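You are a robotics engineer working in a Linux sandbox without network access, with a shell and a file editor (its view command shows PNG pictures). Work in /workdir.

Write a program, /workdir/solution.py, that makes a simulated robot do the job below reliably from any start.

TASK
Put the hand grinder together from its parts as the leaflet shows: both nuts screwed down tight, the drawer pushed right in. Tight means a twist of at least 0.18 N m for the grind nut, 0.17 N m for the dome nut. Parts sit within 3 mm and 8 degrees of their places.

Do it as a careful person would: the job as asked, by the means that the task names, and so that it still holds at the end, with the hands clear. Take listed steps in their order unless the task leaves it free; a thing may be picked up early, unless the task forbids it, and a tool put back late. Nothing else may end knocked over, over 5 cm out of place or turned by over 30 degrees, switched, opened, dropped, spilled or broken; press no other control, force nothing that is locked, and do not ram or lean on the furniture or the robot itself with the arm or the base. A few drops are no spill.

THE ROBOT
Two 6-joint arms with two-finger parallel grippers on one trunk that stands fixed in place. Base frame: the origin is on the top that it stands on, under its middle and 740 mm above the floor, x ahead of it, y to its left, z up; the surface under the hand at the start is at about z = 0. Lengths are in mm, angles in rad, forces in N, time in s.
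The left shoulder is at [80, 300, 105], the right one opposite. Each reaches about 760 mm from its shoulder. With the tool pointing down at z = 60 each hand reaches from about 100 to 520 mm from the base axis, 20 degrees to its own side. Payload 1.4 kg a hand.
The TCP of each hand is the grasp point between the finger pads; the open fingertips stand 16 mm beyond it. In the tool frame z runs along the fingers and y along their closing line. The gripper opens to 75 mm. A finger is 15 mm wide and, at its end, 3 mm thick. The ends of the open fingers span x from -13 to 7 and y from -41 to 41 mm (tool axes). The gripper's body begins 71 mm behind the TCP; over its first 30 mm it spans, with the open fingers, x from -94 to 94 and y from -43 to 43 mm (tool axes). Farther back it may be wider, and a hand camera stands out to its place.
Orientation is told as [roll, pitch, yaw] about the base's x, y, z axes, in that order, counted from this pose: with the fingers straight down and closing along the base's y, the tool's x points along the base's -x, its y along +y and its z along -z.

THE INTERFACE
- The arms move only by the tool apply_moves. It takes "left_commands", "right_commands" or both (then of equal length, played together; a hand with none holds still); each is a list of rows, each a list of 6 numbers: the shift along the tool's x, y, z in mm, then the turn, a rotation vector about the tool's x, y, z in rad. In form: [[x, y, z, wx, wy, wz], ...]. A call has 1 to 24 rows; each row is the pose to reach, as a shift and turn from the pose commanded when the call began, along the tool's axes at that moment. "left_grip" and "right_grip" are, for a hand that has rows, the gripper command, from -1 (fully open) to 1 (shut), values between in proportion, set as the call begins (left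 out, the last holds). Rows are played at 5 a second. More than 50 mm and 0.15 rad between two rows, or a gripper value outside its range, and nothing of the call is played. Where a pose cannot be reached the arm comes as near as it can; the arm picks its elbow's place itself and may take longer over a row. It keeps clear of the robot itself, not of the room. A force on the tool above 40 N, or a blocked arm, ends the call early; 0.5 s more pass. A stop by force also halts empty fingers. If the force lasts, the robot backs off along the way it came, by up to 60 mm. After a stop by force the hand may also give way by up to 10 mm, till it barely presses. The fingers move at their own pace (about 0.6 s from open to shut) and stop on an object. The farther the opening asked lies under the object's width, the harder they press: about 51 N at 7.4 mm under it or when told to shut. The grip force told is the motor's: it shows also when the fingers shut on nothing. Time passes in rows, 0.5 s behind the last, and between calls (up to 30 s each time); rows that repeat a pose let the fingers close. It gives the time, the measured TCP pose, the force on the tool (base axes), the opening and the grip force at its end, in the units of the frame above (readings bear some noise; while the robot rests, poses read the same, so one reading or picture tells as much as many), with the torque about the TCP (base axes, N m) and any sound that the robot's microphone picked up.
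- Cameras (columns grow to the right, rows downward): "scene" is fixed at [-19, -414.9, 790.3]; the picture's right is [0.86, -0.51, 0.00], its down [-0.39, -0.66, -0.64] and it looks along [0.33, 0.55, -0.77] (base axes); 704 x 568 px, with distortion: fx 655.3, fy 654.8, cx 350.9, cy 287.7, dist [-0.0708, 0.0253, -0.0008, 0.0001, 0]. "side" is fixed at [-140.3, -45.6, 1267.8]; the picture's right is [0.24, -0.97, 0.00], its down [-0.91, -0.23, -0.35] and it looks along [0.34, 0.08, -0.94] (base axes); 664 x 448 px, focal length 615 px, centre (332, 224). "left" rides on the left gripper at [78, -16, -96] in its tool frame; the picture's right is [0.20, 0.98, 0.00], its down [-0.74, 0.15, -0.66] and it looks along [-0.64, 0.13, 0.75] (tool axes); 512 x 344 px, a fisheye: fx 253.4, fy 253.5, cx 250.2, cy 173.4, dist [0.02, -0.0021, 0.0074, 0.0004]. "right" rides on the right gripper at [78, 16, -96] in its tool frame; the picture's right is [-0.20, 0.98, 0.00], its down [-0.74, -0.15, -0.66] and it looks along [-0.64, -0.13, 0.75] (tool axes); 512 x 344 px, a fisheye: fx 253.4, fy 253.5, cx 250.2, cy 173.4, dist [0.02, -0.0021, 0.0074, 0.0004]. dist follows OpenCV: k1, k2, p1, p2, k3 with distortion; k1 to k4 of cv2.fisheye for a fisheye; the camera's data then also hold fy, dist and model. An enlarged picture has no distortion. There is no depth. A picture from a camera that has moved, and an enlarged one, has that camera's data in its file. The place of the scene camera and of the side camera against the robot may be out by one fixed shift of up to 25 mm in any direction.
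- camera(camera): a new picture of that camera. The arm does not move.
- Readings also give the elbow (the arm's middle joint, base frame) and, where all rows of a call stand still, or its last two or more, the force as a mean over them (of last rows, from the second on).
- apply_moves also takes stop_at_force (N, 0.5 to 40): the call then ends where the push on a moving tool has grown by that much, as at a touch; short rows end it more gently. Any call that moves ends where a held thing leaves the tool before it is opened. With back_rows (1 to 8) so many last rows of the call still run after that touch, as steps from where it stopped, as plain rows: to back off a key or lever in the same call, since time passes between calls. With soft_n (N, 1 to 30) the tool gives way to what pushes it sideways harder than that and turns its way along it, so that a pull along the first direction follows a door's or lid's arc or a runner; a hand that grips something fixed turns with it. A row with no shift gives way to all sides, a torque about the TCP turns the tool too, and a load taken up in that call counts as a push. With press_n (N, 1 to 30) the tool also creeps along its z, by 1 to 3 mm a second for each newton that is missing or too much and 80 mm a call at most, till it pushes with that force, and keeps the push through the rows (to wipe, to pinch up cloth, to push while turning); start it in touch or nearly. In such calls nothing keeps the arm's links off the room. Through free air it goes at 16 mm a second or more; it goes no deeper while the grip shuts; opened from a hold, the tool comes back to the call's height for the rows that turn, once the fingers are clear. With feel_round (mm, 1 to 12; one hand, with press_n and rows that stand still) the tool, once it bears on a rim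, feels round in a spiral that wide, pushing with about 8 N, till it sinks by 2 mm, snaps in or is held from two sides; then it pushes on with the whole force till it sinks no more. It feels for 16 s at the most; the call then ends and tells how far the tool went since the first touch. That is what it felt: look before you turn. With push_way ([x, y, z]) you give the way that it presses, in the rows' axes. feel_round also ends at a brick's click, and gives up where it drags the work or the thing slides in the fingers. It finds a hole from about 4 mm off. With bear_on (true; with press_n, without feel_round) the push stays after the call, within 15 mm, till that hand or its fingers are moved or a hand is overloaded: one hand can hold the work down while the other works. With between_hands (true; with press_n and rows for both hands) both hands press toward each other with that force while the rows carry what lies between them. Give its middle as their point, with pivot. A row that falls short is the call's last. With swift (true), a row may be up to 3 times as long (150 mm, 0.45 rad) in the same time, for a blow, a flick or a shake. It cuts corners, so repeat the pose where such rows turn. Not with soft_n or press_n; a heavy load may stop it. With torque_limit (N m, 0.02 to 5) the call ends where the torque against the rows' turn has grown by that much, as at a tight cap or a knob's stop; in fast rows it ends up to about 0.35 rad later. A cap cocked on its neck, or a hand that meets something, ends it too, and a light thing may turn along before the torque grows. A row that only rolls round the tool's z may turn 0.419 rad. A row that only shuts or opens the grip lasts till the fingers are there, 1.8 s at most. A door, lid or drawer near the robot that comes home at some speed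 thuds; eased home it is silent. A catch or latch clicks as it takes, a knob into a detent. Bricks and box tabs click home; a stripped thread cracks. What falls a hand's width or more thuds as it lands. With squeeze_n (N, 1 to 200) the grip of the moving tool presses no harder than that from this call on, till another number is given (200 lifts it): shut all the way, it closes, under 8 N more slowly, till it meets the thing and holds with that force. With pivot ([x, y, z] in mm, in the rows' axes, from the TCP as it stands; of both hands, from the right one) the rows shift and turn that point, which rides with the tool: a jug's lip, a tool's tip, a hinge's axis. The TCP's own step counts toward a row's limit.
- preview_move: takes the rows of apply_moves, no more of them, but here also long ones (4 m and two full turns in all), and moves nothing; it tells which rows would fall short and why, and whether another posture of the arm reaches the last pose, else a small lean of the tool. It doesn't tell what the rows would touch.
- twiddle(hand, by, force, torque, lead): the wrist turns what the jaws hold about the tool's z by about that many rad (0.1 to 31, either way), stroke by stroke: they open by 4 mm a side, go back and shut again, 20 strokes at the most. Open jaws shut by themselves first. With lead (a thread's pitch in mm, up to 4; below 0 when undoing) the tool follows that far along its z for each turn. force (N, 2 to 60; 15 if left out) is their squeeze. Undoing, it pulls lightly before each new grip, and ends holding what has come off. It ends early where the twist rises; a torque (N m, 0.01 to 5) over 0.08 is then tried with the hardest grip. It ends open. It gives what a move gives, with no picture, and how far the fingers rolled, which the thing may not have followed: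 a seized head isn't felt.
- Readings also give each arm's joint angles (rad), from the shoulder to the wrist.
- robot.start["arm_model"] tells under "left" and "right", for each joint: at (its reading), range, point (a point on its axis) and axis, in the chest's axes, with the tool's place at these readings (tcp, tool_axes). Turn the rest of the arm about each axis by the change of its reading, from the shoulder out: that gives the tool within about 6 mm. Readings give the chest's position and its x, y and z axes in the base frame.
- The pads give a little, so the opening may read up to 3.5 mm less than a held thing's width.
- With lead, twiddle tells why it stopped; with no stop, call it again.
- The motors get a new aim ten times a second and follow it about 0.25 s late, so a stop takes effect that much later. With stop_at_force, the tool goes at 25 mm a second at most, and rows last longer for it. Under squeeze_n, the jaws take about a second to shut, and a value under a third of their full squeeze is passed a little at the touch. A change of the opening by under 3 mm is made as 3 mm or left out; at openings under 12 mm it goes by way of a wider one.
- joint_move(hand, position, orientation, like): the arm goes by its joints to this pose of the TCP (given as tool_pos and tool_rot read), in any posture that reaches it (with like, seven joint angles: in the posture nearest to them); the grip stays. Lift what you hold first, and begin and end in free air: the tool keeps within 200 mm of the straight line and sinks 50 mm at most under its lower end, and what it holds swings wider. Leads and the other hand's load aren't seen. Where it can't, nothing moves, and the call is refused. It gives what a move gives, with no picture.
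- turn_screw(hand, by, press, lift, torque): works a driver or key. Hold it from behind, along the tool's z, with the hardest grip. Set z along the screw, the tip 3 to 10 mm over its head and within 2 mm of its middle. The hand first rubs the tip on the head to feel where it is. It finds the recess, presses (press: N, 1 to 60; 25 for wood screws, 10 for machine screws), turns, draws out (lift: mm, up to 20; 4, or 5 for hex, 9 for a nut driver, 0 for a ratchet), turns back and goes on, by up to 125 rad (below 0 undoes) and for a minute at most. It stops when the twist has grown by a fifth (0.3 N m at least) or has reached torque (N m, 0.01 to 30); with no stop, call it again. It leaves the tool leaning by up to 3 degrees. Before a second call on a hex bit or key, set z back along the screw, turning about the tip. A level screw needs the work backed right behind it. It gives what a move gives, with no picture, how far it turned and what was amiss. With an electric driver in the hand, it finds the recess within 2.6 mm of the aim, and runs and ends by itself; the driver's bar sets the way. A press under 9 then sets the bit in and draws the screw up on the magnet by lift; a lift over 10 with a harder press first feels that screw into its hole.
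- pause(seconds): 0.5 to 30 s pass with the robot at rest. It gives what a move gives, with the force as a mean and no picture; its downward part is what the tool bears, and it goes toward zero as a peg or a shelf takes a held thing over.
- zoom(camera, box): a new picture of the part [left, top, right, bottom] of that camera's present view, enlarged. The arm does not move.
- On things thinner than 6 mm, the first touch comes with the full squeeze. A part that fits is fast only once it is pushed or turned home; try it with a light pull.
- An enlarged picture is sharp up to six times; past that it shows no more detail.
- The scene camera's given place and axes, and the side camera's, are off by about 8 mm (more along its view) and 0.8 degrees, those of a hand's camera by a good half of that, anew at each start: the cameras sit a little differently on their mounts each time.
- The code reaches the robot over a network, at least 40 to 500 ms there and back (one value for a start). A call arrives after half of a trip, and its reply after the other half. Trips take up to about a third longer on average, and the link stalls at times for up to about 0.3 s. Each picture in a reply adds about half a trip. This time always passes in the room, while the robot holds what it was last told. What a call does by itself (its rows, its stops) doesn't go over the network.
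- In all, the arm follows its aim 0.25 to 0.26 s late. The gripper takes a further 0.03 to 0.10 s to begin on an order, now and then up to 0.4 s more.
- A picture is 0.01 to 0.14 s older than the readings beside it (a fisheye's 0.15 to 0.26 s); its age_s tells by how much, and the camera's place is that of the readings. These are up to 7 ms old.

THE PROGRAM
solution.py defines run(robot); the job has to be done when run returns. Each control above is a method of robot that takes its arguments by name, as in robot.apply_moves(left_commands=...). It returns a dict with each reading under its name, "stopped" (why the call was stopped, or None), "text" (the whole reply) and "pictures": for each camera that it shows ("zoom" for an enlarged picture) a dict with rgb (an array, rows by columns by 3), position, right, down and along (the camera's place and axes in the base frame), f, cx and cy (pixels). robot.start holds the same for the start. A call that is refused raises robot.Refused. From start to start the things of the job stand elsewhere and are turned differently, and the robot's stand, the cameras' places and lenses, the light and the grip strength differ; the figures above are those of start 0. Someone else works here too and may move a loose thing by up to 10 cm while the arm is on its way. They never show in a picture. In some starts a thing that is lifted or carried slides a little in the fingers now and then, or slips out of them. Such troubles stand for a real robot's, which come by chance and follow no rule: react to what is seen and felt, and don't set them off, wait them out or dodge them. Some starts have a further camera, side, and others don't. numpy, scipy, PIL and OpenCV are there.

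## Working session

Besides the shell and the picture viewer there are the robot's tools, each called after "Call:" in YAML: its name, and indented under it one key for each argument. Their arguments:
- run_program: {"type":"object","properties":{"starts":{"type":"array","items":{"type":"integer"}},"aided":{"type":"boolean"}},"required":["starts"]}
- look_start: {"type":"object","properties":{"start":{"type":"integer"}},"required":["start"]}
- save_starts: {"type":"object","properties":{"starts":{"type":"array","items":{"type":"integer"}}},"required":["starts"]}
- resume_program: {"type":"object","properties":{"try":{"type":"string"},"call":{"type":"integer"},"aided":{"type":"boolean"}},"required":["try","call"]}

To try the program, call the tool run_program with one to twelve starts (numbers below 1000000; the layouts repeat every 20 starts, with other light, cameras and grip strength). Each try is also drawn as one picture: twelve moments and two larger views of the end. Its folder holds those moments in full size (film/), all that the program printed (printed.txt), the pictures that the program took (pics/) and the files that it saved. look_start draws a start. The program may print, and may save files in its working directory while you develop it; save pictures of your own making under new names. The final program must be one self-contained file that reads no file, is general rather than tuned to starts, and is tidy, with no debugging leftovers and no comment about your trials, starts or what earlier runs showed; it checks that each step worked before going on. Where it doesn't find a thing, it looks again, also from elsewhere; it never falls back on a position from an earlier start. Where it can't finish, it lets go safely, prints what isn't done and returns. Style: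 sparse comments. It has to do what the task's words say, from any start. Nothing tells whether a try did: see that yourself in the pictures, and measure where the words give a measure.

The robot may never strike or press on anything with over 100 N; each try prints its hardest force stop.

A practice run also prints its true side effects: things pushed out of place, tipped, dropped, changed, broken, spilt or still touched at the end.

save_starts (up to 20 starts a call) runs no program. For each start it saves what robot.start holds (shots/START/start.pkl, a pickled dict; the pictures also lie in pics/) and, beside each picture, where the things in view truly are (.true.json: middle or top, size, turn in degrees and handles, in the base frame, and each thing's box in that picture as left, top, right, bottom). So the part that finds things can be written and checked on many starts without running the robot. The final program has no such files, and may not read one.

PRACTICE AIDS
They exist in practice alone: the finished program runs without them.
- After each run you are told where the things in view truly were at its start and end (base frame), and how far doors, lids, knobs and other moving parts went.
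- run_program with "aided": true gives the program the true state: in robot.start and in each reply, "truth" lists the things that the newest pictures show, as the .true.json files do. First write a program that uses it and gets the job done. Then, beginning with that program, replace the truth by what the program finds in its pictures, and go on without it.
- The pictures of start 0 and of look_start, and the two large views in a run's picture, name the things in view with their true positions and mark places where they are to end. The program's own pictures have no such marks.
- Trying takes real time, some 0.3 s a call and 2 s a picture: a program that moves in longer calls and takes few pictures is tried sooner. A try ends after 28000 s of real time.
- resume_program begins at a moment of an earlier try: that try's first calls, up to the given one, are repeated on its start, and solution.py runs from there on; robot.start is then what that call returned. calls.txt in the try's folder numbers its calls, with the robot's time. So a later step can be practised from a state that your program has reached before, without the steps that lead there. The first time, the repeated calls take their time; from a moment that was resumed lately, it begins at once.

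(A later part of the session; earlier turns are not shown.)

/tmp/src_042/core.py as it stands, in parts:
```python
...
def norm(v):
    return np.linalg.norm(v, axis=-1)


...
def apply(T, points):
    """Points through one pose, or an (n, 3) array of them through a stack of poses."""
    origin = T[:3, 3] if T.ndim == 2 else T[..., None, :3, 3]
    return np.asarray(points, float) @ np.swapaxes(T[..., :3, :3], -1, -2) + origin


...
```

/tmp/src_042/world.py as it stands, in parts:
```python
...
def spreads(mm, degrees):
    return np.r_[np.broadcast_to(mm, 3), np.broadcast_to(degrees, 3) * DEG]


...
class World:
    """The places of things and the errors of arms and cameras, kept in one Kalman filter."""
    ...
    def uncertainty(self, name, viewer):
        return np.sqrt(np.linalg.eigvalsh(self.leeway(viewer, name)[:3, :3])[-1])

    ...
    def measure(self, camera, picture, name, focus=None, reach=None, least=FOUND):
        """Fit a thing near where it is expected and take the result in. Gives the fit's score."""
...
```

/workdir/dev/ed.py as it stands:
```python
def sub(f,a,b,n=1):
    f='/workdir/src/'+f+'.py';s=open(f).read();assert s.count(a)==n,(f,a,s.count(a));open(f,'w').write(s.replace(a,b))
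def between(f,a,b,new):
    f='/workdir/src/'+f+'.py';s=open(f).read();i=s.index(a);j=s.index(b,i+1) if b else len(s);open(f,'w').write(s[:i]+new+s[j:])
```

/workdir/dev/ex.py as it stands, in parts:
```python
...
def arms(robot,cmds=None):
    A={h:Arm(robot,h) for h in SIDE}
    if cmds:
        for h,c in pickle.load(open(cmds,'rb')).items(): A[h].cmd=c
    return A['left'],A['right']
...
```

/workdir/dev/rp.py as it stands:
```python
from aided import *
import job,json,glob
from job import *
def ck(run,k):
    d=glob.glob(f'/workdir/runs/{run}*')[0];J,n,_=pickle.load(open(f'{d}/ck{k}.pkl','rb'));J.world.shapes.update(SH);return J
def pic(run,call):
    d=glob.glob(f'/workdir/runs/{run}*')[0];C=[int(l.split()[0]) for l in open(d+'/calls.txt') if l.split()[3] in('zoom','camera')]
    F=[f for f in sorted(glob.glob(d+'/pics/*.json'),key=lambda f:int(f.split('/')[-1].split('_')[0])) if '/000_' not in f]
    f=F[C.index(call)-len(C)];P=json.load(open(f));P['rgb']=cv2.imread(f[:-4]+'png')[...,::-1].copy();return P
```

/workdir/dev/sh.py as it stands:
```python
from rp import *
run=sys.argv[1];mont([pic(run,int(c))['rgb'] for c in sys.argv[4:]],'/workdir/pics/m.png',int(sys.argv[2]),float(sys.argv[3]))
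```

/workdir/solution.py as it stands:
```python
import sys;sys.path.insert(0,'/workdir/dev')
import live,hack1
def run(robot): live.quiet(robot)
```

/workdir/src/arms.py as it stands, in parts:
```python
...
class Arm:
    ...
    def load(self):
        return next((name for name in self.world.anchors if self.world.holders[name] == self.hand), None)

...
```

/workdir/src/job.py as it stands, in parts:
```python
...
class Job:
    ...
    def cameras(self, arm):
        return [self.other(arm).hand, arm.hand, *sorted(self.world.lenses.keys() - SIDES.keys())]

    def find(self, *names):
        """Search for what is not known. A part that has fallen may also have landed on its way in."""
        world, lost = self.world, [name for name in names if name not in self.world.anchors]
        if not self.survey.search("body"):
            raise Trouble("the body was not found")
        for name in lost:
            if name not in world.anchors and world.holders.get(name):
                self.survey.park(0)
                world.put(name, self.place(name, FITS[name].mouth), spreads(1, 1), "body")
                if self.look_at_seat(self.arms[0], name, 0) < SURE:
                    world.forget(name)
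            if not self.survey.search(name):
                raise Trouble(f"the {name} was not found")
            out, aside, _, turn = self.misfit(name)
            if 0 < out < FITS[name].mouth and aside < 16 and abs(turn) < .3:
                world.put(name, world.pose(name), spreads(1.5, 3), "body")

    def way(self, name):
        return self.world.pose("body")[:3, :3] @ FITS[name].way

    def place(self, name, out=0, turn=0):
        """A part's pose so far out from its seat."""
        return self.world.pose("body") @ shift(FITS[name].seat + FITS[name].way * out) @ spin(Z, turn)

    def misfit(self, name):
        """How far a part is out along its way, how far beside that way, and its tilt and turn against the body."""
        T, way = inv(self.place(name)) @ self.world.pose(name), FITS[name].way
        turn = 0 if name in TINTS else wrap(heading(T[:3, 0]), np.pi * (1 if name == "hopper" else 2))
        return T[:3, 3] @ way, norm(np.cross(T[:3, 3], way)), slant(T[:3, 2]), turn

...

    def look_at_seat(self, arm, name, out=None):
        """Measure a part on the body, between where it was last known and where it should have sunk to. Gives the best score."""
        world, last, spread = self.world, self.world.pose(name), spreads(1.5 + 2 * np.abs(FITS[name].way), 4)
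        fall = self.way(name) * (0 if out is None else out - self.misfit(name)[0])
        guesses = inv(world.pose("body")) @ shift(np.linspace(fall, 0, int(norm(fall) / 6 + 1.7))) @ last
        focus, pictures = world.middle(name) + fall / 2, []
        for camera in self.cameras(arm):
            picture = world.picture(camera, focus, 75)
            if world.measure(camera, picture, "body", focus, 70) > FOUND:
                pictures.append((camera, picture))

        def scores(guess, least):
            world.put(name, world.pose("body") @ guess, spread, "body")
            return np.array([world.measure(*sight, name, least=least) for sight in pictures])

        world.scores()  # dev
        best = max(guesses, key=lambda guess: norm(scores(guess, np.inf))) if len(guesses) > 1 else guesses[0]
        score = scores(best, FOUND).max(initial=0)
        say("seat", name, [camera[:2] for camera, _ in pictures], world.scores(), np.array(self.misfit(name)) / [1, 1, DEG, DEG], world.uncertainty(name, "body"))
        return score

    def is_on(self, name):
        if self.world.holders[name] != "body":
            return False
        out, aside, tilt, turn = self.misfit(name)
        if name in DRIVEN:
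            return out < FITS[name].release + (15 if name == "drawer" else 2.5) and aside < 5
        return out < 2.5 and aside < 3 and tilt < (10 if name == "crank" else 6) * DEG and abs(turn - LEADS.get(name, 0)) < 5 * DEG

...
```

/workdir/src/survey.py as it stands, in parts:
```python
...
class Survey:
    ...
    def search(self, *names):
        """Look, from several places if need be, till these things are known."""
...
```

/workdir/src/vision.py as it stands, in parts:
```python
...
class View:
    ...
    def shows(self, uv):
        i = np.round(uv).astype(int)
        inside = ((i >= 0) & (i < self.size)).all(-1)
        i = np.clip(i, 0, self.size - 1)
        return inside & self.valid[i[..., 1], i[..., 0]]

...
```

Call:
run_program:
  starts: [89,84,80,101]

```text
start 89: the program ran to its end; ended at 2149 s after 1442 calls; force stops 0; side effects: none; picture: runs/044_start89/film.png
truly, at the start (base frame, mm): hand grinder body middle [344.0, 45.0, 93.0], turned -38.0 degrees; cone burr middle [467.0, 332.0, 16.0], turned -66.0 degrees; ring burr middle [368.0, 223.0, 20.0], turned -107.0 degrees; copper hopper middle [530.0, 175.0, 36.0], turned -65.0 degrees; lock ring middle [77.0, 54.0, 10.0], turned -94.0 degrees; hand grinder crank middle [265.0, 175.0, 28.0], turned 22.0 degrees; hand grinder drawer middle [254.0, -74.0, 31.0], turned -53.0 degrees; grind nut middle [199.0, 109.0, 15.0], turned -123.0 degrees; dome nut middle [115.0, -38.0, 20.0], turned -160.0 degrees; grinder leaflet middle [506.0, -98.0, 133.0], turned -135.0 degrees; grinder parts board middle [333.0, 93.0, 5.0], turned -136.0 degrees; green staff t-shirt middle [700.0, 367.0, 40.0], its own corners (two of the hem, then the upper outer ends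) [[667.0, 245.0, 2.0], [627.0, 463.0, 2.0], [619.0, 447.0, 19.0], [738.0, 330.0, 1.0]], the middle of its top edge [688.0, 457.0, 11.0], 14% lying open; coffee filter bag middle [726.0, -195.0, 168.0], turned 56.0 degrees
truly, at the end (base frame, mm): hand grinder body middle [345.0, 45.0, 93.0], turned -38.0 degrees; cone burr middle [343.0, 42.0, 85.0], turned -146.0 degrees; ring burr middle [344.0, 42.0, 84.0], turned -74.0 degrees; copper hopper middle [343.0, 41.0, 108.0], turned -35.0 degrees; lock ring middle [342.0, 42.0, 149.0], turned 171.0 degrees; hand grinder crank middle [373.0, 13.0, 172.0], turned -45.0 degrees; hand grinder drawer middle [328.0, 24.0, 45.0], turned -38.0 degrees; grind nut middle [343.0, 42.0, 139.0], turned -152.0 degrees; dome nut middle [343.0, 42.0, 176.0], turned 166.0 degrees; grinder leaflet middle [506.0, -98.0, 133.0], turned -135.0 degrees; grinder parts board middle [333.0, 93.0, 5.0], turned -136.0 degrees
truly, parts that move: dripper valve turns from 0 (shut) to 90 (open) degrees: 0 at the start, 0 to 0 on the way, 0 at the end; second seaming roll slides from 0 (shut) to 13 (open) mm: -0 at the start, -0 to -0 on the way, -0 at the end; seaming head turns from 0 (shut) to 360 (open) degrees: 0 at the start, 0 to 0 on the way, 0 at the end; seamer chuck piston slides from 0 (shut) to 22 (open) mm: 22.5 at the start, 22.5 to 22.5 on the way, 22.5 at the end
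Trying again: the crank does not go on
Done: the drawer pushed in

start 84: the program ran to its end; ended at 1726 s after 1049 calls; force stops 0; side effects: none; picture: runs/044_start84/film.png
truly, at the start (base frame, mm): hand grinder body middle [338.0, 36.0, 93.0], turned -97.0 degrees; cone burr middle [303.0, 251.0, 21.0], turned -53.0 degrees; ring burr middle [218.0, 180.0, 20.0], turned -91.0 degrees; copper hopper middle [433.0, 230.0, 36.0], turned 170.0 degrees; lock ring middle [235.0, 71.0, 15.0], turned -174.0 degrees; hand grinder crank middle [125.0, 16.0, 13.0], turned 86.0 degrees; hand grinder drawer middle [351.0, -132.0, 31.0], turned -97.0 degrees; grind nut middle [234.0, -38.0, 15.0], turned 154.0 degrees; dome nut middle [234.0, -194.0, 20.0], turned 43.0 degrees; green staff t-shirt middle [408.0, 474.0, 40.0], its own corners (two of the hem, then the upper outer ends) [[461.0, 360.0, 2.0], [291.0, 502.0, 2.0], [295.0, 485.0, 19.0], [461.0, 471.0, 1.0]], the middle of its top edge [342.0, 537.0, 11.0], 14% lying open; grinder parts board middle [300.0, 40.0, 5.0], turned -97.0 degrees; grinder leaflet middle [570.0, 0.0, 133.0], turned -96.0 degrees; label roll middle [812.0, 291.0, 189.0], turned 84.0 degrees
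truly, at the end (base frame, mm): hand grinder body middle [338.0, 35.0, 93.0], turned -97.0 degrees; cone burr middle [334.0, 36.0, 85.0], turned -77.0 degrees; ring burr middle [334.0, 36.0, 84.0], turned -133.0 degrees; copper hopper middle [335.0, 36.0, 108.0], turned 86.0 degrees; lock ring middle [334.0, 36.0, 149.0], turned -162.0 degrees; hand grinder crank middle [324.0, -5.0, 172.0], turned -105.0 degrees; hand grinder drawer middle [312.0, 38.0, 45.0], turned -97.0 degrees; grind nut middle [335.0, 36.0, 139.0], turned 149.0 degrees; dome nut middle [335.0, 36.0, 176.0], turned 45.0 degrees; grinder parts board middle [300.0, 40.0, 5.0], turned -97.0 degrees; green staff t-shirt middle [408.0, 474.0, 40.0], its own corners (two of the hem, then the upper outer ends) [[461.0, 360.0, 2.0], [291.0, 502.0, 2.0], [295.0, 485.0, 19.0], [461.0, 471.0, 1.0]], the middle of its top edge [342.0, 537.0, 11.0], 14% lying open
Trying again: the dome nut is not where it was
Done: the drawer pushed in

start 80: the program ran to its end; ended at 2243 s after 1223 calls; force stops 0; side effects: none; picture: runs/044_start80/film.png
truly, at the start (base frame, mm): hand grinder body middle [395.0, 14.0, 93.0], turned 139.0 degrees; cone burr middle [224.0, 151.0, 21.0], turned 167.0 degrees; ring burr middle [305.0, 310.0, 17.0], turned 61.0 degrees; copper hopper middle [458.0, 165.0, 36.0], turned 120.0 degrees; lock ring middle [220.0, -65.0, 15.0], turned -154.0 degrees; hand grinder crank middle [228.0, 59.0, 28.0], turned 90.0 degrees; hand grinder drawer middle [371.0, -134.0, 31.0], turned -101.0 degrees; grind nut middle [191.0, -27.0, 15.0], turned 0.0 degrees; dome nut middle [198.0, -176.0, 20.0], turned 154.0 degrees; green staff t-shirt middle [462.0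, 492.0, 40.0], its own corners (two of the hem, then the upper outer ends) [[515.0, 377.0, 2.0], [345.0, 520.0, 2.0], [349.0, 502.0, 19.0], [515.0, 488.0, 1.0]], the middle of its top edge [395.0, 555.0, 11.0], 14% lying open; grinder parts board middle [333.0, 42.0, 5.0], turned -101.0 degrees; grinder leaflet middle [629.0, 44.0, 133.0], turned -95.0 degrees
truly, at the end (base frame, mm): hand grinder body middle [397.0, 17.0, 93.0], turned -134.0 degrees; cone burr middle [395.0, 20.0, 85.0], turned 178.0 degrees; ring burr middle [394.0, 20.0, 84.0], turned 1.0 degrees; copper hopper middle [394.0, 20.0, 108.0], turned 47.0 degrees; lock ring middle [395.0, 20.0, 149.0], turned -121.0 degrees; hand grinder crank middle [366.0, -11.0, 172.0], turned -134.0 degrees; hand grinder drawer middle [379.0, 36.0, 45.0], turned -134.0 degrees; grind nut middle [394.0, 20.0, 139.0], turned 12.0 degrees; dome nut middle [394.0, 20.0, 176.0], turned 179.0 degrees; grinder parts board middle [333.0, 42.0, 5.0], turned -101.0 degrees
Trying again: the left arm fell short
Trying again: the hopper is not where it was
Done: the drawer pushed in

start 101: the program ran to its end; ended at 2105 s after 1183 calls; force stops 0; side effects: none; picture: runs/044_start101/film.png
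truly, at the start (base frame, mm): hand grinder body middle [390.0, 163.0, 93.0], turned 24.0 degrees; cone burr middle [464.0, 359.0, 14.0], turned -92.0 degrees; ring burr middle [226.0, 167.0, 20.0], turned -160.0 degrees; copper hopper middle [259.0, 383.0, 36.0], turned -59.0 degrees; lock ring middle [279.0, 62.0, 15.0], turned -94.0 degrees; hand grinder crank middle [182.0, 39.0, 18.0], turned -80.0 degrees; hand grinder drawer middle [383.0, -21.0, 31.0], turned 126.0 degrees; grind nut middle [246.0, 103.0, 15.0], turned 22.0 degrees; dome nut middle [280.0, -81.0, 20.0], turned 62.0 degrees; grinder parts board middle [320.0, 169.0, 5.0], turned -85.0 degrees; grinder leaflet middle [588.0, 194.0, 133.0], turned -85.0 degrees; green staff t-shirt middle [335.0, 626.0, 40.0], its own corners (two of the hem, then the upper outer ends) [[410.0, 525.0, 2.0], [214.0, 629.0, 2.0], [222.0, 613.0, 19.0], [387.0, 633.0, 1.0]], the middle of its top edge [257.0, 674.0, 11.0], 14% lying open; coffee filter bag middle [790.0, 296.0, 168.0], turned 107.0 degrees; label roll middle [768.0, 528.0, 189.0], turned 95.0 degrees
truly, at the end (base frame, mm): hand grinder body middle [389.0, 163.0, 93.0], turned 23.0 degrees; cone burr middle [391.0, 160.0, 85.0], turned -10.0 degrees; ring burr middle [391.0, 159.0, 84.0], turned -163.0 degrees; copper hopper middle [390.0, 160.0, 108.0], turned -155.0 degrees; lock ring middle [390.0, 159.0, 149.0], turned -69.0 degrees; hand grinder crank middle [429.0, 178.0, 172.0], turned 25.0 degrees; hand grinder drawer middle [399.0, 138.0, 45.0], turned 23.0 degrees; grind nut middle [391.0, 159.0, 139.0], turned 70.0 degrees; dome nut middle [391.0, 159.0, 176.0], turned 92.0 degrees; grinder parts board middle [320.0, 169.0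, 5.0], turned -85.0 degrees; grinder leaflet middle [588.0, 194.0, 133.0], turned -85.0 degrees
Trying again: the left arm fell short
Done: the drawer pushed in
```

```bash
cd /workdir && for s in 89 84 80 101; do echo == $s; grep -h "^NEG" runs/044_start$s*/log.txt | awk '{printf "%s %s, ",$2,$NF}'; echo; grep -h "^POS" runs/044_start$s*/log.txt | sed 's/  */ /g' | tr '\n' ';'; echo;  grep -h -B1 "^PHANTOM" runs/044_start$s*/log.txt | grep found; done; for s in 89 84; do dev/lg 044_start$s 8 11 | grep -v "^weigh\|^body\|^at grip\|^width\|^low\|^NEG\|^POS" | cut -c1-140 | grep "seat crank\|peck\|lowered\|stroke\|grip crank\|BEFORE\|Trying" | sed 's/<.*>//'; done
```

```text
== 89
cone 0.28, ring 0.53, hopper 0.21, grind 0.37, lock 0.31, crank 0.24, dome 0.56, drawer 0.45, 
POS cone burr 0.83 [-0.2 0.71 0.02 0. ];POS ring burr 0.78 [0.9 1.13 0.01 0. ];POS hopper 0.81 [-0.23 0.86 0.01 0.06];POS grind nut 0.67 [7.66 0.88 0.02 0. ];POS lock ring 0.79 [-0.4 0.63 0.02 0. ];POS crank 0.8 [ 1.75 1.46 0.12 -0.01];POS dome nut 0.74 [6.93 0.78 0.02 0. ];POS drawer 0.76 [54.76 5.34 0.1 -0. ];
found ring burr right 0.53 [ 225.38 -307.31   23.29] 72.49
found crank scene 0.58 [529.05  58.07  25.81] 7.93
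found drawer left 0.73 [298.62 -23.68  34.2 ] 5.54
== 84
cone 0.31, ring 0.47, hopper 0.21, grind 0.4, lock 0.31, crank 0.26, dome 0.66, drawer 0.5, 
POS cone burr 0.8 [0.08 0.36 0.02 0. ];POS ring burr 0.73 [-0.1 0.94 0.01 0. ];POS hopper 0.83 [-0.5 0.48 0.01 0.05];POS grind nut 0.66 [6.33 1.36 0.02 0. ];POS lock ring 0.76 [-0.96 0.25 0.02 0. ];POS crank 0.73 [ 0.12 0.72 0.11 -0.01];POS dome nut 0.72 [6.31 0.26 0.01 0. ];POS drawer 0.73 [48.83 4.14 0.08 -0.01];
found cone burr right 0.55 [151.52 -44.58  28.27] 59.74
found ring burr left 0.52 [290.16 307.96  29.16] 72.33
found grind nut left 0.57 [502.94 217.62  15.16] 98.23
found drawer scene 0.77 [268.43  46.75  30.17] 0.0
== 80
cone 0.33, ring 0.5, hopper 0.2, grind 0.41, lock 0.4, crank 0.34, dome 0.57, drawer 0.43, 
POS cone burr 0.77 [-0.05 0.3 0.02 0. ];POS ring burr 0.82 [0.06 1. 0.01 0. ];POS hopper 0.8 [-1.16 0.34 0. 0.02];POS grind nut 0.61 [6.9 0.41 0.03 0. ];POS lock ring 0.76 [-0.78 0.36 0.02 0. ];POS crank 0.76 [ 0.51 0.87 0.11 -0.01];POS dome nut 0.72 [6.68 0.65 0.01 0. ];POS drawer 0.72 [50.43 3.07 0.08 -0. ];
found cone burr left 0.49 [569.48 374.73  17.17] 69.33
found crank scene 0.53 [566.23 176.93  17.99] 54.89
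found drawer left 0.75 [355.67  61.52  30.29] 0.89
== 101
cone 0.27, ring 0.54, hopper 0.19, grind 0.35, lock 0.33, crank 0.23, dome 0.57, drawer 0.42, 
POS cone burr 0.82 [0.28 0.36 0.02 0. ];POS ring burr 0.78 [0.83 0.24 0.02 0. ];POS hopper 0.83 [-0.62 0.35 0.01 0.03];POS grind nut 0.64 [7.57 0.06 0.02 0. ];POS lock ring 0.76 [-0.69 0.39 0.01 0. ];POS crank 0.75 [1.61 0.85 0.12 0.02];POS dome nut 0.76 [7.16 0.3 0.01 0. ];POS drawer 0.75 [55. 3.98 0.1 -0.01];
found cone burr left 0.55 [172.7  174.11  18.22] 107.16
found drawer right 0.75 [435.71  96.58  30.23] 0.93
seat crank ['ri', 'le', 'sc', 'si']  [0. 0. 0. 0.] 3.5
grip crank left 4.79 0.33 inf phi 20.0 tilt 20.01 22.8
grip crank right 1.77 1.2 1.77 phi 30.0 tilt 29.94 22.8
peck [0. 0.] 13 [13.63 1.02 0.01 0.]
seat crank ['le', 'ri', 'sc', 'si']  [-12.3 4.2 9.11 1.56] 2.09
grip crank right 1.11 0.74 1.11 phi 70.0 tilt 62.98 22.8
peck [0. 0.] 13 [19.67 1.23 0.02 0.]
peck [0. 0.] 13 [19.14 2.66 0.02 -0.01]
peck [2.1 0.] 13 [19.69 0.96 0.02 -0.]
peck [-2.1 0.] 13 [21.13 7.66 0.03 -0.]
peck [4.2 0.] 13 [13.49 2.67 0.01 0.]
seat crank ['le', 'ri', 'si']  [-0.44 5.19 10.91 -25.02] 2.26
grip crank right 1.11 0.73 1.11 phi 70.0 tilt 59.91 22.8
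peck [0. 0.] 13 [19.61 0.8 0.01 0.]
peck [0. 0.] 13 [19.21 3.34 0.03 -0.]
peck [2.1 0.] 13 [18.39 1.14 0.03 -0.]
peck [-2.1 0.] 13 [18.56 2.06 0.01 0.]
peck [4.2 0.] 13 [23.04 0.05 0.03 -0.]
peck [-4.2 0.] 13 [19.27 6.13 0.02 0.]
peck [0. 0.] 13 [22.42 8.4 0.06 -0.03]
peck [0. 2.1] 13 [23.52 5.3 0.04 0.]
peck [0. -2.1] 13 [22.5 6.91 0.03 -0.]
peck [2.1 2.1] 13 [23.87 4.46 0.05 -0.02]
peck [-2.1 -2.1] 13 [20.38 9.59 0.04 0.]
peck [2.1 -2.1] 13 [20.69 4.71 0.02 0.]
peck [-2.1 2.1] 13 [21.48 8.28 0.04 -0.01]
Trying again: the crank does not go on
peck [0. 0.] 13 [22.54 3.66 0.26 -0.16]
peck [0. 0.] 13 [14.99 2.34 0.05 -0.09]
seat crank ['le', 'si']  [1.6 1.23 6.39 10.52] 1.78
grip crank right 2.36 1.16 2.36 phi 30.0 tilt 31.56 22.8
peck [0. 0.] 13 [5.2 0.28 0.02 -0.]
seat crank ['le', 'ri', 'sc', 'si']  [1.11 1.46 5.73 -0.8] 1.33
BEFORE crank [1.11 1.46 0.1 -0.01]
seat crank ['ri', 'le', 'si']  [1.75 1.46 6.65 -0.51] 0.59
peck [0. 0.] 7 [7.42 0.32 0.01 0.]
BEFORE dome nut [7.58 0.9 0.04 0.]
stroke 0 False True 7.42 turned 2.3 w 22.4 21.6
stroke 1 False True 6.97 turned 2.3 w 21.8 21.6
stroke 2 False True 6.51 turned 2.3 w 21.6 21.6
stroke 3 False True 6.05 turned 2.31 w 21.6 21.6
stroke 4 False True 5.59 turned 2.3 w 21.6 21.6
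stroke 5 False True 5.13 turned 2.3 w 21.6 21.6
stroke 6 False True 4.63 turned 2.3 w 21.6 21.6
stroke 7 False True 4.17 turned 2.31 w 21.8 21.6
stroke 8 False True 3.71 turned 2.3 w 21.8 21.6
stroke 9 False True 3.26 turned 2.31 w 21.6 21.6
stroke 10 False True 2.8 turned 2.3 w 21.8 21.6
stroke 11 False True 2.34 turned 2.31 w 21.8 21.6
stroke 12 False True 1.83 turned 2.3 w 21.6 21.6
stroke 13 False True 1.37 turned 2.3 w 21.6 21.6
stroke 14 False True 0.91 turned 2.3 w 21.8 21.6
stroke 15 False True 0.45 turned 2.3 w 21.6 21.6
stroke 16 True False 0.0 turned 0.25 w 21.6 21.3
stroke 17 True False 0.0 turned 0.22 w 22.4 21.3
seat crank ['ri', 'le', 'sc', 'si']  [16.5 0. 0. 0.] 3.5
grip crank right 2.99 1.67 2.99 phi 90.0 tilt 14.79 22.8
peck [0. 0.] 13 [15.29 0.56 0. 0.]
seat crank ['ri', 'sc', 'si']  [0.15 0.8 5.93 -0.57] 0.58
BEFORE crank [0.15 0.8 0.1 -0.01]
seat crank ['ri', 'le', 'sc', 'si']  [0.12 0.72 6.11 -0.39] 0.55
Trying again: the dome nut is not where it was
peck [0. 0.] 7 [6.46 0.36 0.01 0.]
BEFORE dome nut [6.95 0.72 0.02 0.]
stroke 0 False True 7.48 turned 2.19 w 22.7 21.8
stroke 1 False True 7.05 turned 2.2 w 22.8 22.6
stroke 2 False True 6.61 turned 2.2 w 23.2 23.2
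stroke 3 False True 6.17 turned 2.19 w 23.0 22.9
stroke 4 False True 5.74 turned 2.19 w 21.7 21.7
stroke 5 False True 5.3 turned 2.2 w 22.4 21.7
stroke 6 False True 4.88 turned 2.19 w 22.6 22.1
stroke 7 False True 4.45 turned 2.2 w 22.9 22.9
stroke 8 False True 4.01 turned 2.2 w 23.2 23.2
stroke 9 False True 3.57 turned 2.18 w 22.6 21.7
stroke 10 False True 3.14 turned 2.2 w 22.4 21.7
stroke 11 False True 2.7 turned 2.19 w 22.6 21.8
stroke 12 False True 2.15 turned 2.19 w 22.6 22.2
stroke 13 False True 1.71 turned 2.19 w 23.0 23.0
stroke 14 False True 1.27 turned 2.2 w 23.2 23.2
stroke 15 False True 0.84 turned 2.2 w 22.4 21.7
stroke 16 False False 0.4 turned 2.19 w 22.4 21.7
stroke 17 True False 0.0 turned 0.09 w 22.4 22.4
stroke 18 True False -0.21 turned 0.01 w 21.8 21.7
```

```bash
cd /workdir && ls runs/044_start89*/ | tr '\n' ' '; dev/lg 044_start89 8 9 | grep -n -m1 -B14 -A12 "\[-12.3" | cut -c1-170; for s in 89 84 80 101; do grep -h -B1 "^NEG \(dome\|ring\|drawer\|grind\)\|^POS \(dome\|grind\)" runs/044_start$s*/log.txt | grep -v "^--" | paste - - | python3 -c "
import sys,re
for l in sys.stdin:
    n=l.count(\"'\")//2;print(l.split('\t')[1].split('0.')[0],re.findall(r'<(.*)>',l)[0].split()[-n:],re.findall(r'> \[ *(\S+)',l)[0],end='; ')
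print()"; done
```

```text
calls.txt ck0.pkl ck1.pkl ck10.pkl ck11.pkl ck12.pkl ck2.pkl ck3.pkl ck4.pkl ck5.pkl ck6.pkl ck7.pkl ck8.pkl ck9.pkl film film.png log.txt moves.pkl pics printed.txt solution.py tr 14-low look <c80 c83 c80> [-0.94 1.99 -0.39 -0. -0. 0.]
15-at grip [-0.24 1.36 0.65 0. -0. 0.]
16-width 22.1
17-in hand right <c71> [-2.38 -41.68 6.43] 0.94
18-body left <b78>
19-body left <b79>
20-sight left <f65 b73 c63> [-5.47 -5.46 33.05] 1.69
21-sight right <b54 c76> [-5.49 -5.51 34.15] 0.78
22-sight scene <f71 b70!16 c69> [-5.55 -5.43 34.] 0.69
23-sight left <f68 b74 c60> [0.35 -1.01 25.5] 0.88
24-sight right <b57 c77> [0.51 -1.05 25.43] 0.76
25-sight scene <f69 b71!29 c71> [0.6 -1.09 25.42] 0.66
26-peck [0. 0.] 13 [13.63 1.02 0.01 0.]
27-lowered [-0.14 3.52 0.01 0.]
28:seat crank ['le', 'ri', 'sc', 'si'] <c50 c26 c13 c00> [-12.3 4.2 9.11 1.56] 2.09
29-grip crank right 1.11 0.74 1.11 phi 70.0 tilt 62.98 22.8
30-at grip [1.76 0.07 9.45 0. -0. -0.01]
31-width 23.5
32-in hand right <c61!41> [-0.82 -42.61 7.15] 3.83
33-body left <b80>
34-body left <b79>
35-sight left <f69 b75 c72> [-4.02 -6.87 32.19] 1.35
36-sight right <b46 c66> [-4.08 -7.11 31.78] 0.49
37-sight left <f68 b74 c70> [0.33 2.02 27.5] 0.8
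38-sight right <b53 c73> [0.03 2.07 28.36] 0.45
39-peck [0. 0.] 13 [19.67 1.23 0.02 0.]
40-sight left <f66 b74 c75> [-0.39 -0.61 25.35] 1.29
NEG ring burr  ['r53!40', 'r33', 'r31', 'r39'] -4.05; NEG grind nut  ['g22', 'g18', 'g23', 'g37'] 18.; POS grind nut  ['g57!38', 'g62', 'g63', 'g67'] 7.66; NEG dome nut  ['d56!49', 'd32', 'd45', 'd45'] -11.72; POS dome nut  ['d73', 'd65', 'd68', 'd68'] 6.93; NEG drawer  ['d44!33', 'd11', 'd27', 'd05'] 9.14; 
NEG ring burr  ['r44!25', 'r47!17', 'r40', 'r40'] -11.97; NEG grind nut  ['g15', 'g17', 'g22', 'g39'] 0.; POS grind nut  ['g63!20', 'g64!16', 'g66', 'g64'] 6.33; NEG dome nut  ['d57!30', 'd62', 'd66', 'd63'] -13.23; POS dome nut  ['d63', 'd71', 'd64', 'd70'] 6.31; NEG drawer  ['d50', 'd47!31', 'd35', 'd33'] -1.7; 
NEG ring burr  ['r47!23', 'r49!15', 'r36', 'r45'] -10.19; NEG grind nut  ['g16', 'g22', 'g23', 'g41'] 0.; POS grind nut  ['g59', 'g60', 'g59', 'g56'] 6.9; NEG dome nut  ['d54', 'd50', 'd51', 'd56'] -11.77; POS dome nut  ['d67', 'd71', 'd69', 'd64'] 6.68; NEG drawer  ['d09', 'd43!18', 'd23', 'd36'] 6.47; 
NEG ring burr  ['r53!34', 'r28', 'r41'] -3.88; NEG grind nut  ['g18', 'g17', 'g35'] -0.; POS grind nut  ['g60', 'g63', 'g61'] 7.57; NEG dome nut  ['d56!34', 'd45', 'd56'] -11.48; POS dome nut  ['d66', 'd76', 'd63'] 7.16; NEG drawer  ['d41', 'd00', 'd57!58'] 23.57; 
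```

```bash
cd /workdir && d=runs/044_start89; grep "step 8\|step 9" $d/log.txt; python3 - <<'E'
import pickle
M=pickle.load(open('/workdir/runs/044_start89/moves.pkl','rb'))
import re
n0=int(re.search(r'step 8 .* call (\d+)',open('/workdir/runs/044_start89/log.txt').read())[1])
print([(n,h[0],r['width']) for n,h,q,r in M if n0+30<n<n0+85])
E
```

```text
#### step 8 fit ('crank',) call 788 cpu 383
#### step 9 fit ('dome nut',) call 1128 cpu 448
[(819, 'r', 38.1), (820, 'r', 38.1), (821, 'r', 38.1), (822, 'r', 22.1), (823, 'r', 22.1), (826, 'r', 22.1), (831, 'r', 22.1), (832, 'r', 22.1), (833, 'r', 22.1), (834, 'r', 22.1), (835, 'r', 22.1), (836, 'r', 22.1), (837, 'r', 22.1), (841, 'r', 22.1), (842, 'r', 22.1), (843, 'r', 22.1), (844, 'r', 22.1), (845, 'r', 22.1), (846, 'r', 36.1), (847, 'r', 36.1), (852, 'r', 39.2), (853, 'r', 39.2), (854, 'r', 39.2), (855, 'r', 39.2), (856, 'r', 39.2), (857, 'r', 39.2), (858, 'r', 39.2), (859, 'r', 23.5), (860, 'r', 22.4), (863, 'r', 22.4), (867, 'r', 22.4), (868, 'r', 22.4), (869, 'r', 22.4), (870, 'r', 22.4), (871, 'r', 22.4), (872, 'r', 22.4)]
```

```bash
cd /workdir/dev && python3 sh.py 044_start89 4 .5 848 849 850 851 && python3 -c "
from PIL import Image;print(Image.open('/workdir/pics/m.png').size)"
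```

```text
(1408, 285)
```

View /workdir/pics/m.png

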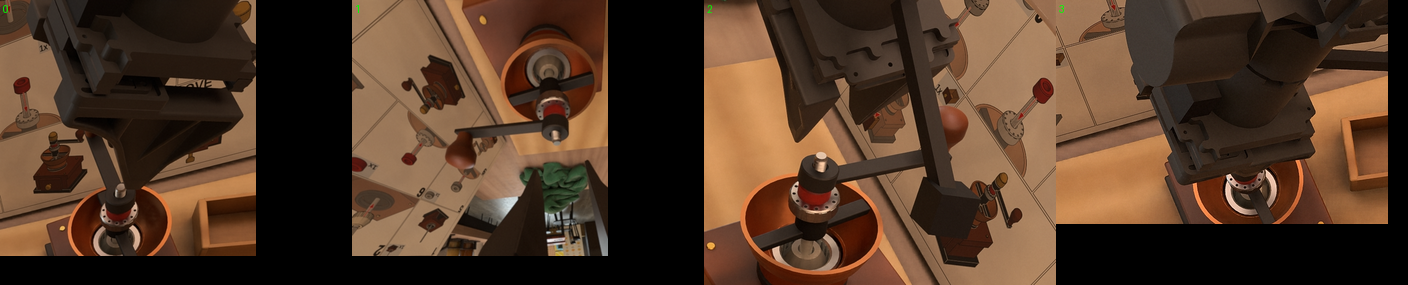

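```bash
cd /workdir/dev && cat > /tmp/e6.py <<'E'
from ed import *
between('job','    def look_at_seat(','    def is_on(','''    def look_at_seat(self, arm, name, lowest=None):
        """Measure a part on its way in, between where it was last known and where it may have sunk to. Gives how well it shows."""
        world, (last, _, _, turn) = self.world, self.misfit(name)
        outs = [last] if lowest is None else np.linspace(lowest, last, int(abs(last - lowest) / 6 + 1.7))
        focus, pictures = apply(self.place(name, np.mean(outs), turn), world.shapes[name].middle), []
        for camera in self.cameras(arm):
            picture = world.picture(camera, focus, 75)
            if world.measure(camera, picture, "body", focus, 70) > FOUND:
                pictures.append((camera, picture))

        def scores(out, order, least):
            world.put(name, self.place(name, out, turn), spreads(1.5 + 2 * np.abs(self.way(name)), 4), "body")
            return [world.measure(*pictures[i], name, least=least) for i in order]

        trials = np.array([scores(out, range(len(pictures)), np.inf) for out in outs])
        best = norm(trials).argmax()
        shown = [score for score in scores(outs[best], np.argsort(-trials[best]), FOUND) if score][:2]
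        say("seat", name, [camera[:2] for camera, _ in pictures], world.scores(), np.array(self.misfit(name)) / [1, 1, DEG, DEG], world.uncertainty(name, "body"))
        return np.mean(shown) if shown and self.misfit(name)[0] > -4 else 0

''')
sub('job','self.look_at_seat(self.arms[0], name, 0) < SURE','self.look_at_seat(self.arms[0], name, 0) < .54')
E
PYTHONPATH=. python3 /tmp/e6.py; cat > hack2.py <<'E'
import live,job,copy
from job import *
note=World.note;last=[None]
def n(self,r):
    note(self,r);t={o['name']:o for o in (r.get('truth') or {}).get('things',[])} if isinstance(r.get('truth'),dict) else {o['name']:o for o in r.get('truth') or []}
    c=t.get('hand grinder crank');d=t.get('dome nut')
    if c:
        v=(c['yaw'],c['centre'][2])
        if v!=last[0]: print('TRUE crank',v,'dome',d and (d['yaw'],d['centre'][2]),'body',t.get('hand grinder body',{}).get('yaw'),'w',r['left_width'],r['right_width']);last[0]=v
World.note=n
E
grep "step 10" ../runs/044_start84/log.txt; printf "import sys;sys.path.insert(0,'/workdir/dev')\nimport live,hack2\ndef run(robot): live.quiet(robot,'/workdir/runs/044_start84/ck10.pkl',stop=11)\n" > /workdir/solution.py
```

```text
#### step 10 screw ('dome nut',) call 900 cpu 465
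```

Call:
resume_program:
  try: "044_start84"
  call: 900
  aided: true

```text
start 84: the program ran to its end; ended at 1591 s after 80 calls; force stops 0; side effects: none; picture: runs/045_start84/film.png
truly, at the start (base frame, mm): hand grinder body middle [338.0, 36.0, 93.0], turned -97.0 degrees; cone burr middle [303.0, 251.0, 21.0], turned -53.0 degrees; ring burr middle [218.0, 180.0, 20.0], turned -91.0 degrees; copper hopper middle [433.0, 230.0, 36.0], turned 170.0 degrees; lock ring middle [235.0, 71.0, 15.0], turned -174.0 degrees; hand grinder crank middle [125.0, 16.0, 13.0], turned 86.0 degrees; hand grinder drawer middle [351.0, -132.0, 31.0], turned -97.0 degrees; grind nut middle [234.0, -38.0, 15.0], turned 154.0 degrees; dome nut middle [234.0, -194.0, 20.0], turned 43.0 degrees; green staff t-shirt middle [408.0, 474.0, 40.0], its own corners (two of the hem, then the upper outer ends) [[461.0, 360.0, 2.0], [291.0, 502.0, 2.0], [295.0, 485.0, 19.0], [461.0, 471.0, 1.0]], the middle of its top edge [342.0, 537.0, 11.0], 14% lying open; grinder parts board middle [300.0, 40.0, 5.0], turned -97.0 degrees; grinder leaflet middle [570.0, 0.0, 133.0], turned -96.0 degrees; label roll middle [812.0, 291.0, 189.0], turned 84.0 degrees
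truly, at the end (base frame, mm): hand grinder body middle [338.0, 35.0, 93.0], turned -97.0 degrees; cone burr middle [334.0, 36.0, 85.0], turned -77.0 degrees; ring burr middle [334.0, 36.0, 84.0], turned -133.0 degrees; copper hopper middle [335.0, 36.0, 108.0], turned 86.0 degrees; lock ring middle [334.0, 36.0, 149.0], turned -162.0 degrees; hand grinder crank middle [324.0, -5.0, 172.0], turned -105.0 degrees; hand grinder drawer middle [351.0, -132.0, 31.0], turned -97.0 degrees; grind nut middle [335.0, 36.0, 139.0], turned 149.0 degrees; dome nut middle [335.0, 36.0, 176.0], turned 46.0 degrees; grinder parts board middle [300.0, 40.0, 5.0], turned -97.0 degrees; grinder leaflet middle [570.0, 0.0, 133.0], turned -96.0 degrees
#### step 11 fit ('drawer',) call 980 cpu 8
```

```bash
cd /workdir; dev/lg 045 | cut -c1-130 | head -70
```

```text
#### step 10 screw ('dome nut',) call 900 cpu 2
arc left 0.7 [0.34 -1.86]
TRUE crank (-97.0, 168.0) dome (53.0, 183.0) body -97.0 w 47.8 75.0
body right <b81>
height <b77 b44 h90 l67 d68> 6.95 7.53
stroke 0 False True 7.53 turned 2.2 w 22.7 21.8
TRUE crank (-98.0, 168.0) dome (151.0, 183.0) body -97.0 w 22.6 75.0
stroke 1 False True 7.09 turned 2.19 w 22.7 22.6
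stroke 2 False True 6.66 turned 2.2 w 23.2 23.2
stroke 3 False True 6.22 turned 2.19 w 23.0 22.6
stroke 4 False True 5.78 turned 2.19 w 21.8 21.7
stroke 5 False True 5.35 turned 2.2 w 22.6 21.8
height <b00 h88 l69 d60> 4.91 4.88
TRUE crank (-99.0, 168.0) dome (7.0, 181.0) body -97.0 w 22.8 75.0
stroke 6 False True 4.88 turned 2.19 w 22.8 22.2
stroke 7 False True 4.44 turned 2.2 w 23.0 22.9
TRUE crank (-100.0, 168.0) dome (-15.0, 179.0) body -97.0 w 23.2 75.0
stroke 8 False True 4.01 turned 2.19 w 23.2 23.2
stroke 9 False True 3.57 turned 2.19 w 22.7 21.6
stroke 10 False True 3.14 turned 2.2 w 22.4 21.7
TRUE crank (-101.0, 168.0) dome (97.0, 179.0) body -97.0 w 37.7 75.0
stroke 11 False True 2.7 turned 2.2 w 22.6 21.8
height <b00 h87 l70 d63> 2.26 2.16
TRUE crank (-102.0, 169.0) dome (-167.0, 178.0) body -97.0 w 22.3 75.0
stroke 12 False True 2.16 turned 2.19 w 22.6 22.3
TRUE crank (-103.0, 170.0) dome (65.0, 177.0) body -97.0 w 22.9 75.0
stroke 13 False True 1.72 turned 2.2 w 23.0 22.9
stroke 14 False True 1.29 turned 2.2 w 23.2 23.2
TRUE crank (-104.0, 171.0) dome (-175.0, 176.0) body -97.0 w 21.7 75.0
stroke 15 False True 0.85 turned 2.2 w 22.6 21.7
TRUE crank (-105.0, 172.0) dome (54.0, 176.0) body -97.0 w 21.8 75.0
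stroke 16 False True 0.41 turned 2.2 w 22.4 21.8
stopped: stopped in row 4 (left hand): the torque grew by the amount asked; the commanded pose is now the measured one
stroke 17 True False 0.0 turned 0.08 w 22.6 22.6
height <b00 h86 l57 d60> 0.0 -0.03
stopped: stopped in row 3 (left hand): the torque grew by the amount asked; the commanded pose is now the measured one
stroke 18 True False -0.03 turned 0.03 w 22.0 21.8
seat dome nut ['ri', 'le', 'sc', 'si'] <b65 b73 b67!21 b60!21 d68 d62 d61 d00 d68 d63 d63 d00> [-0.31 1.49 7.02 0.] 0.45
Done: the dome nut tightened
#### step 11 fit ('drawer',) call 980 cpu 8
```

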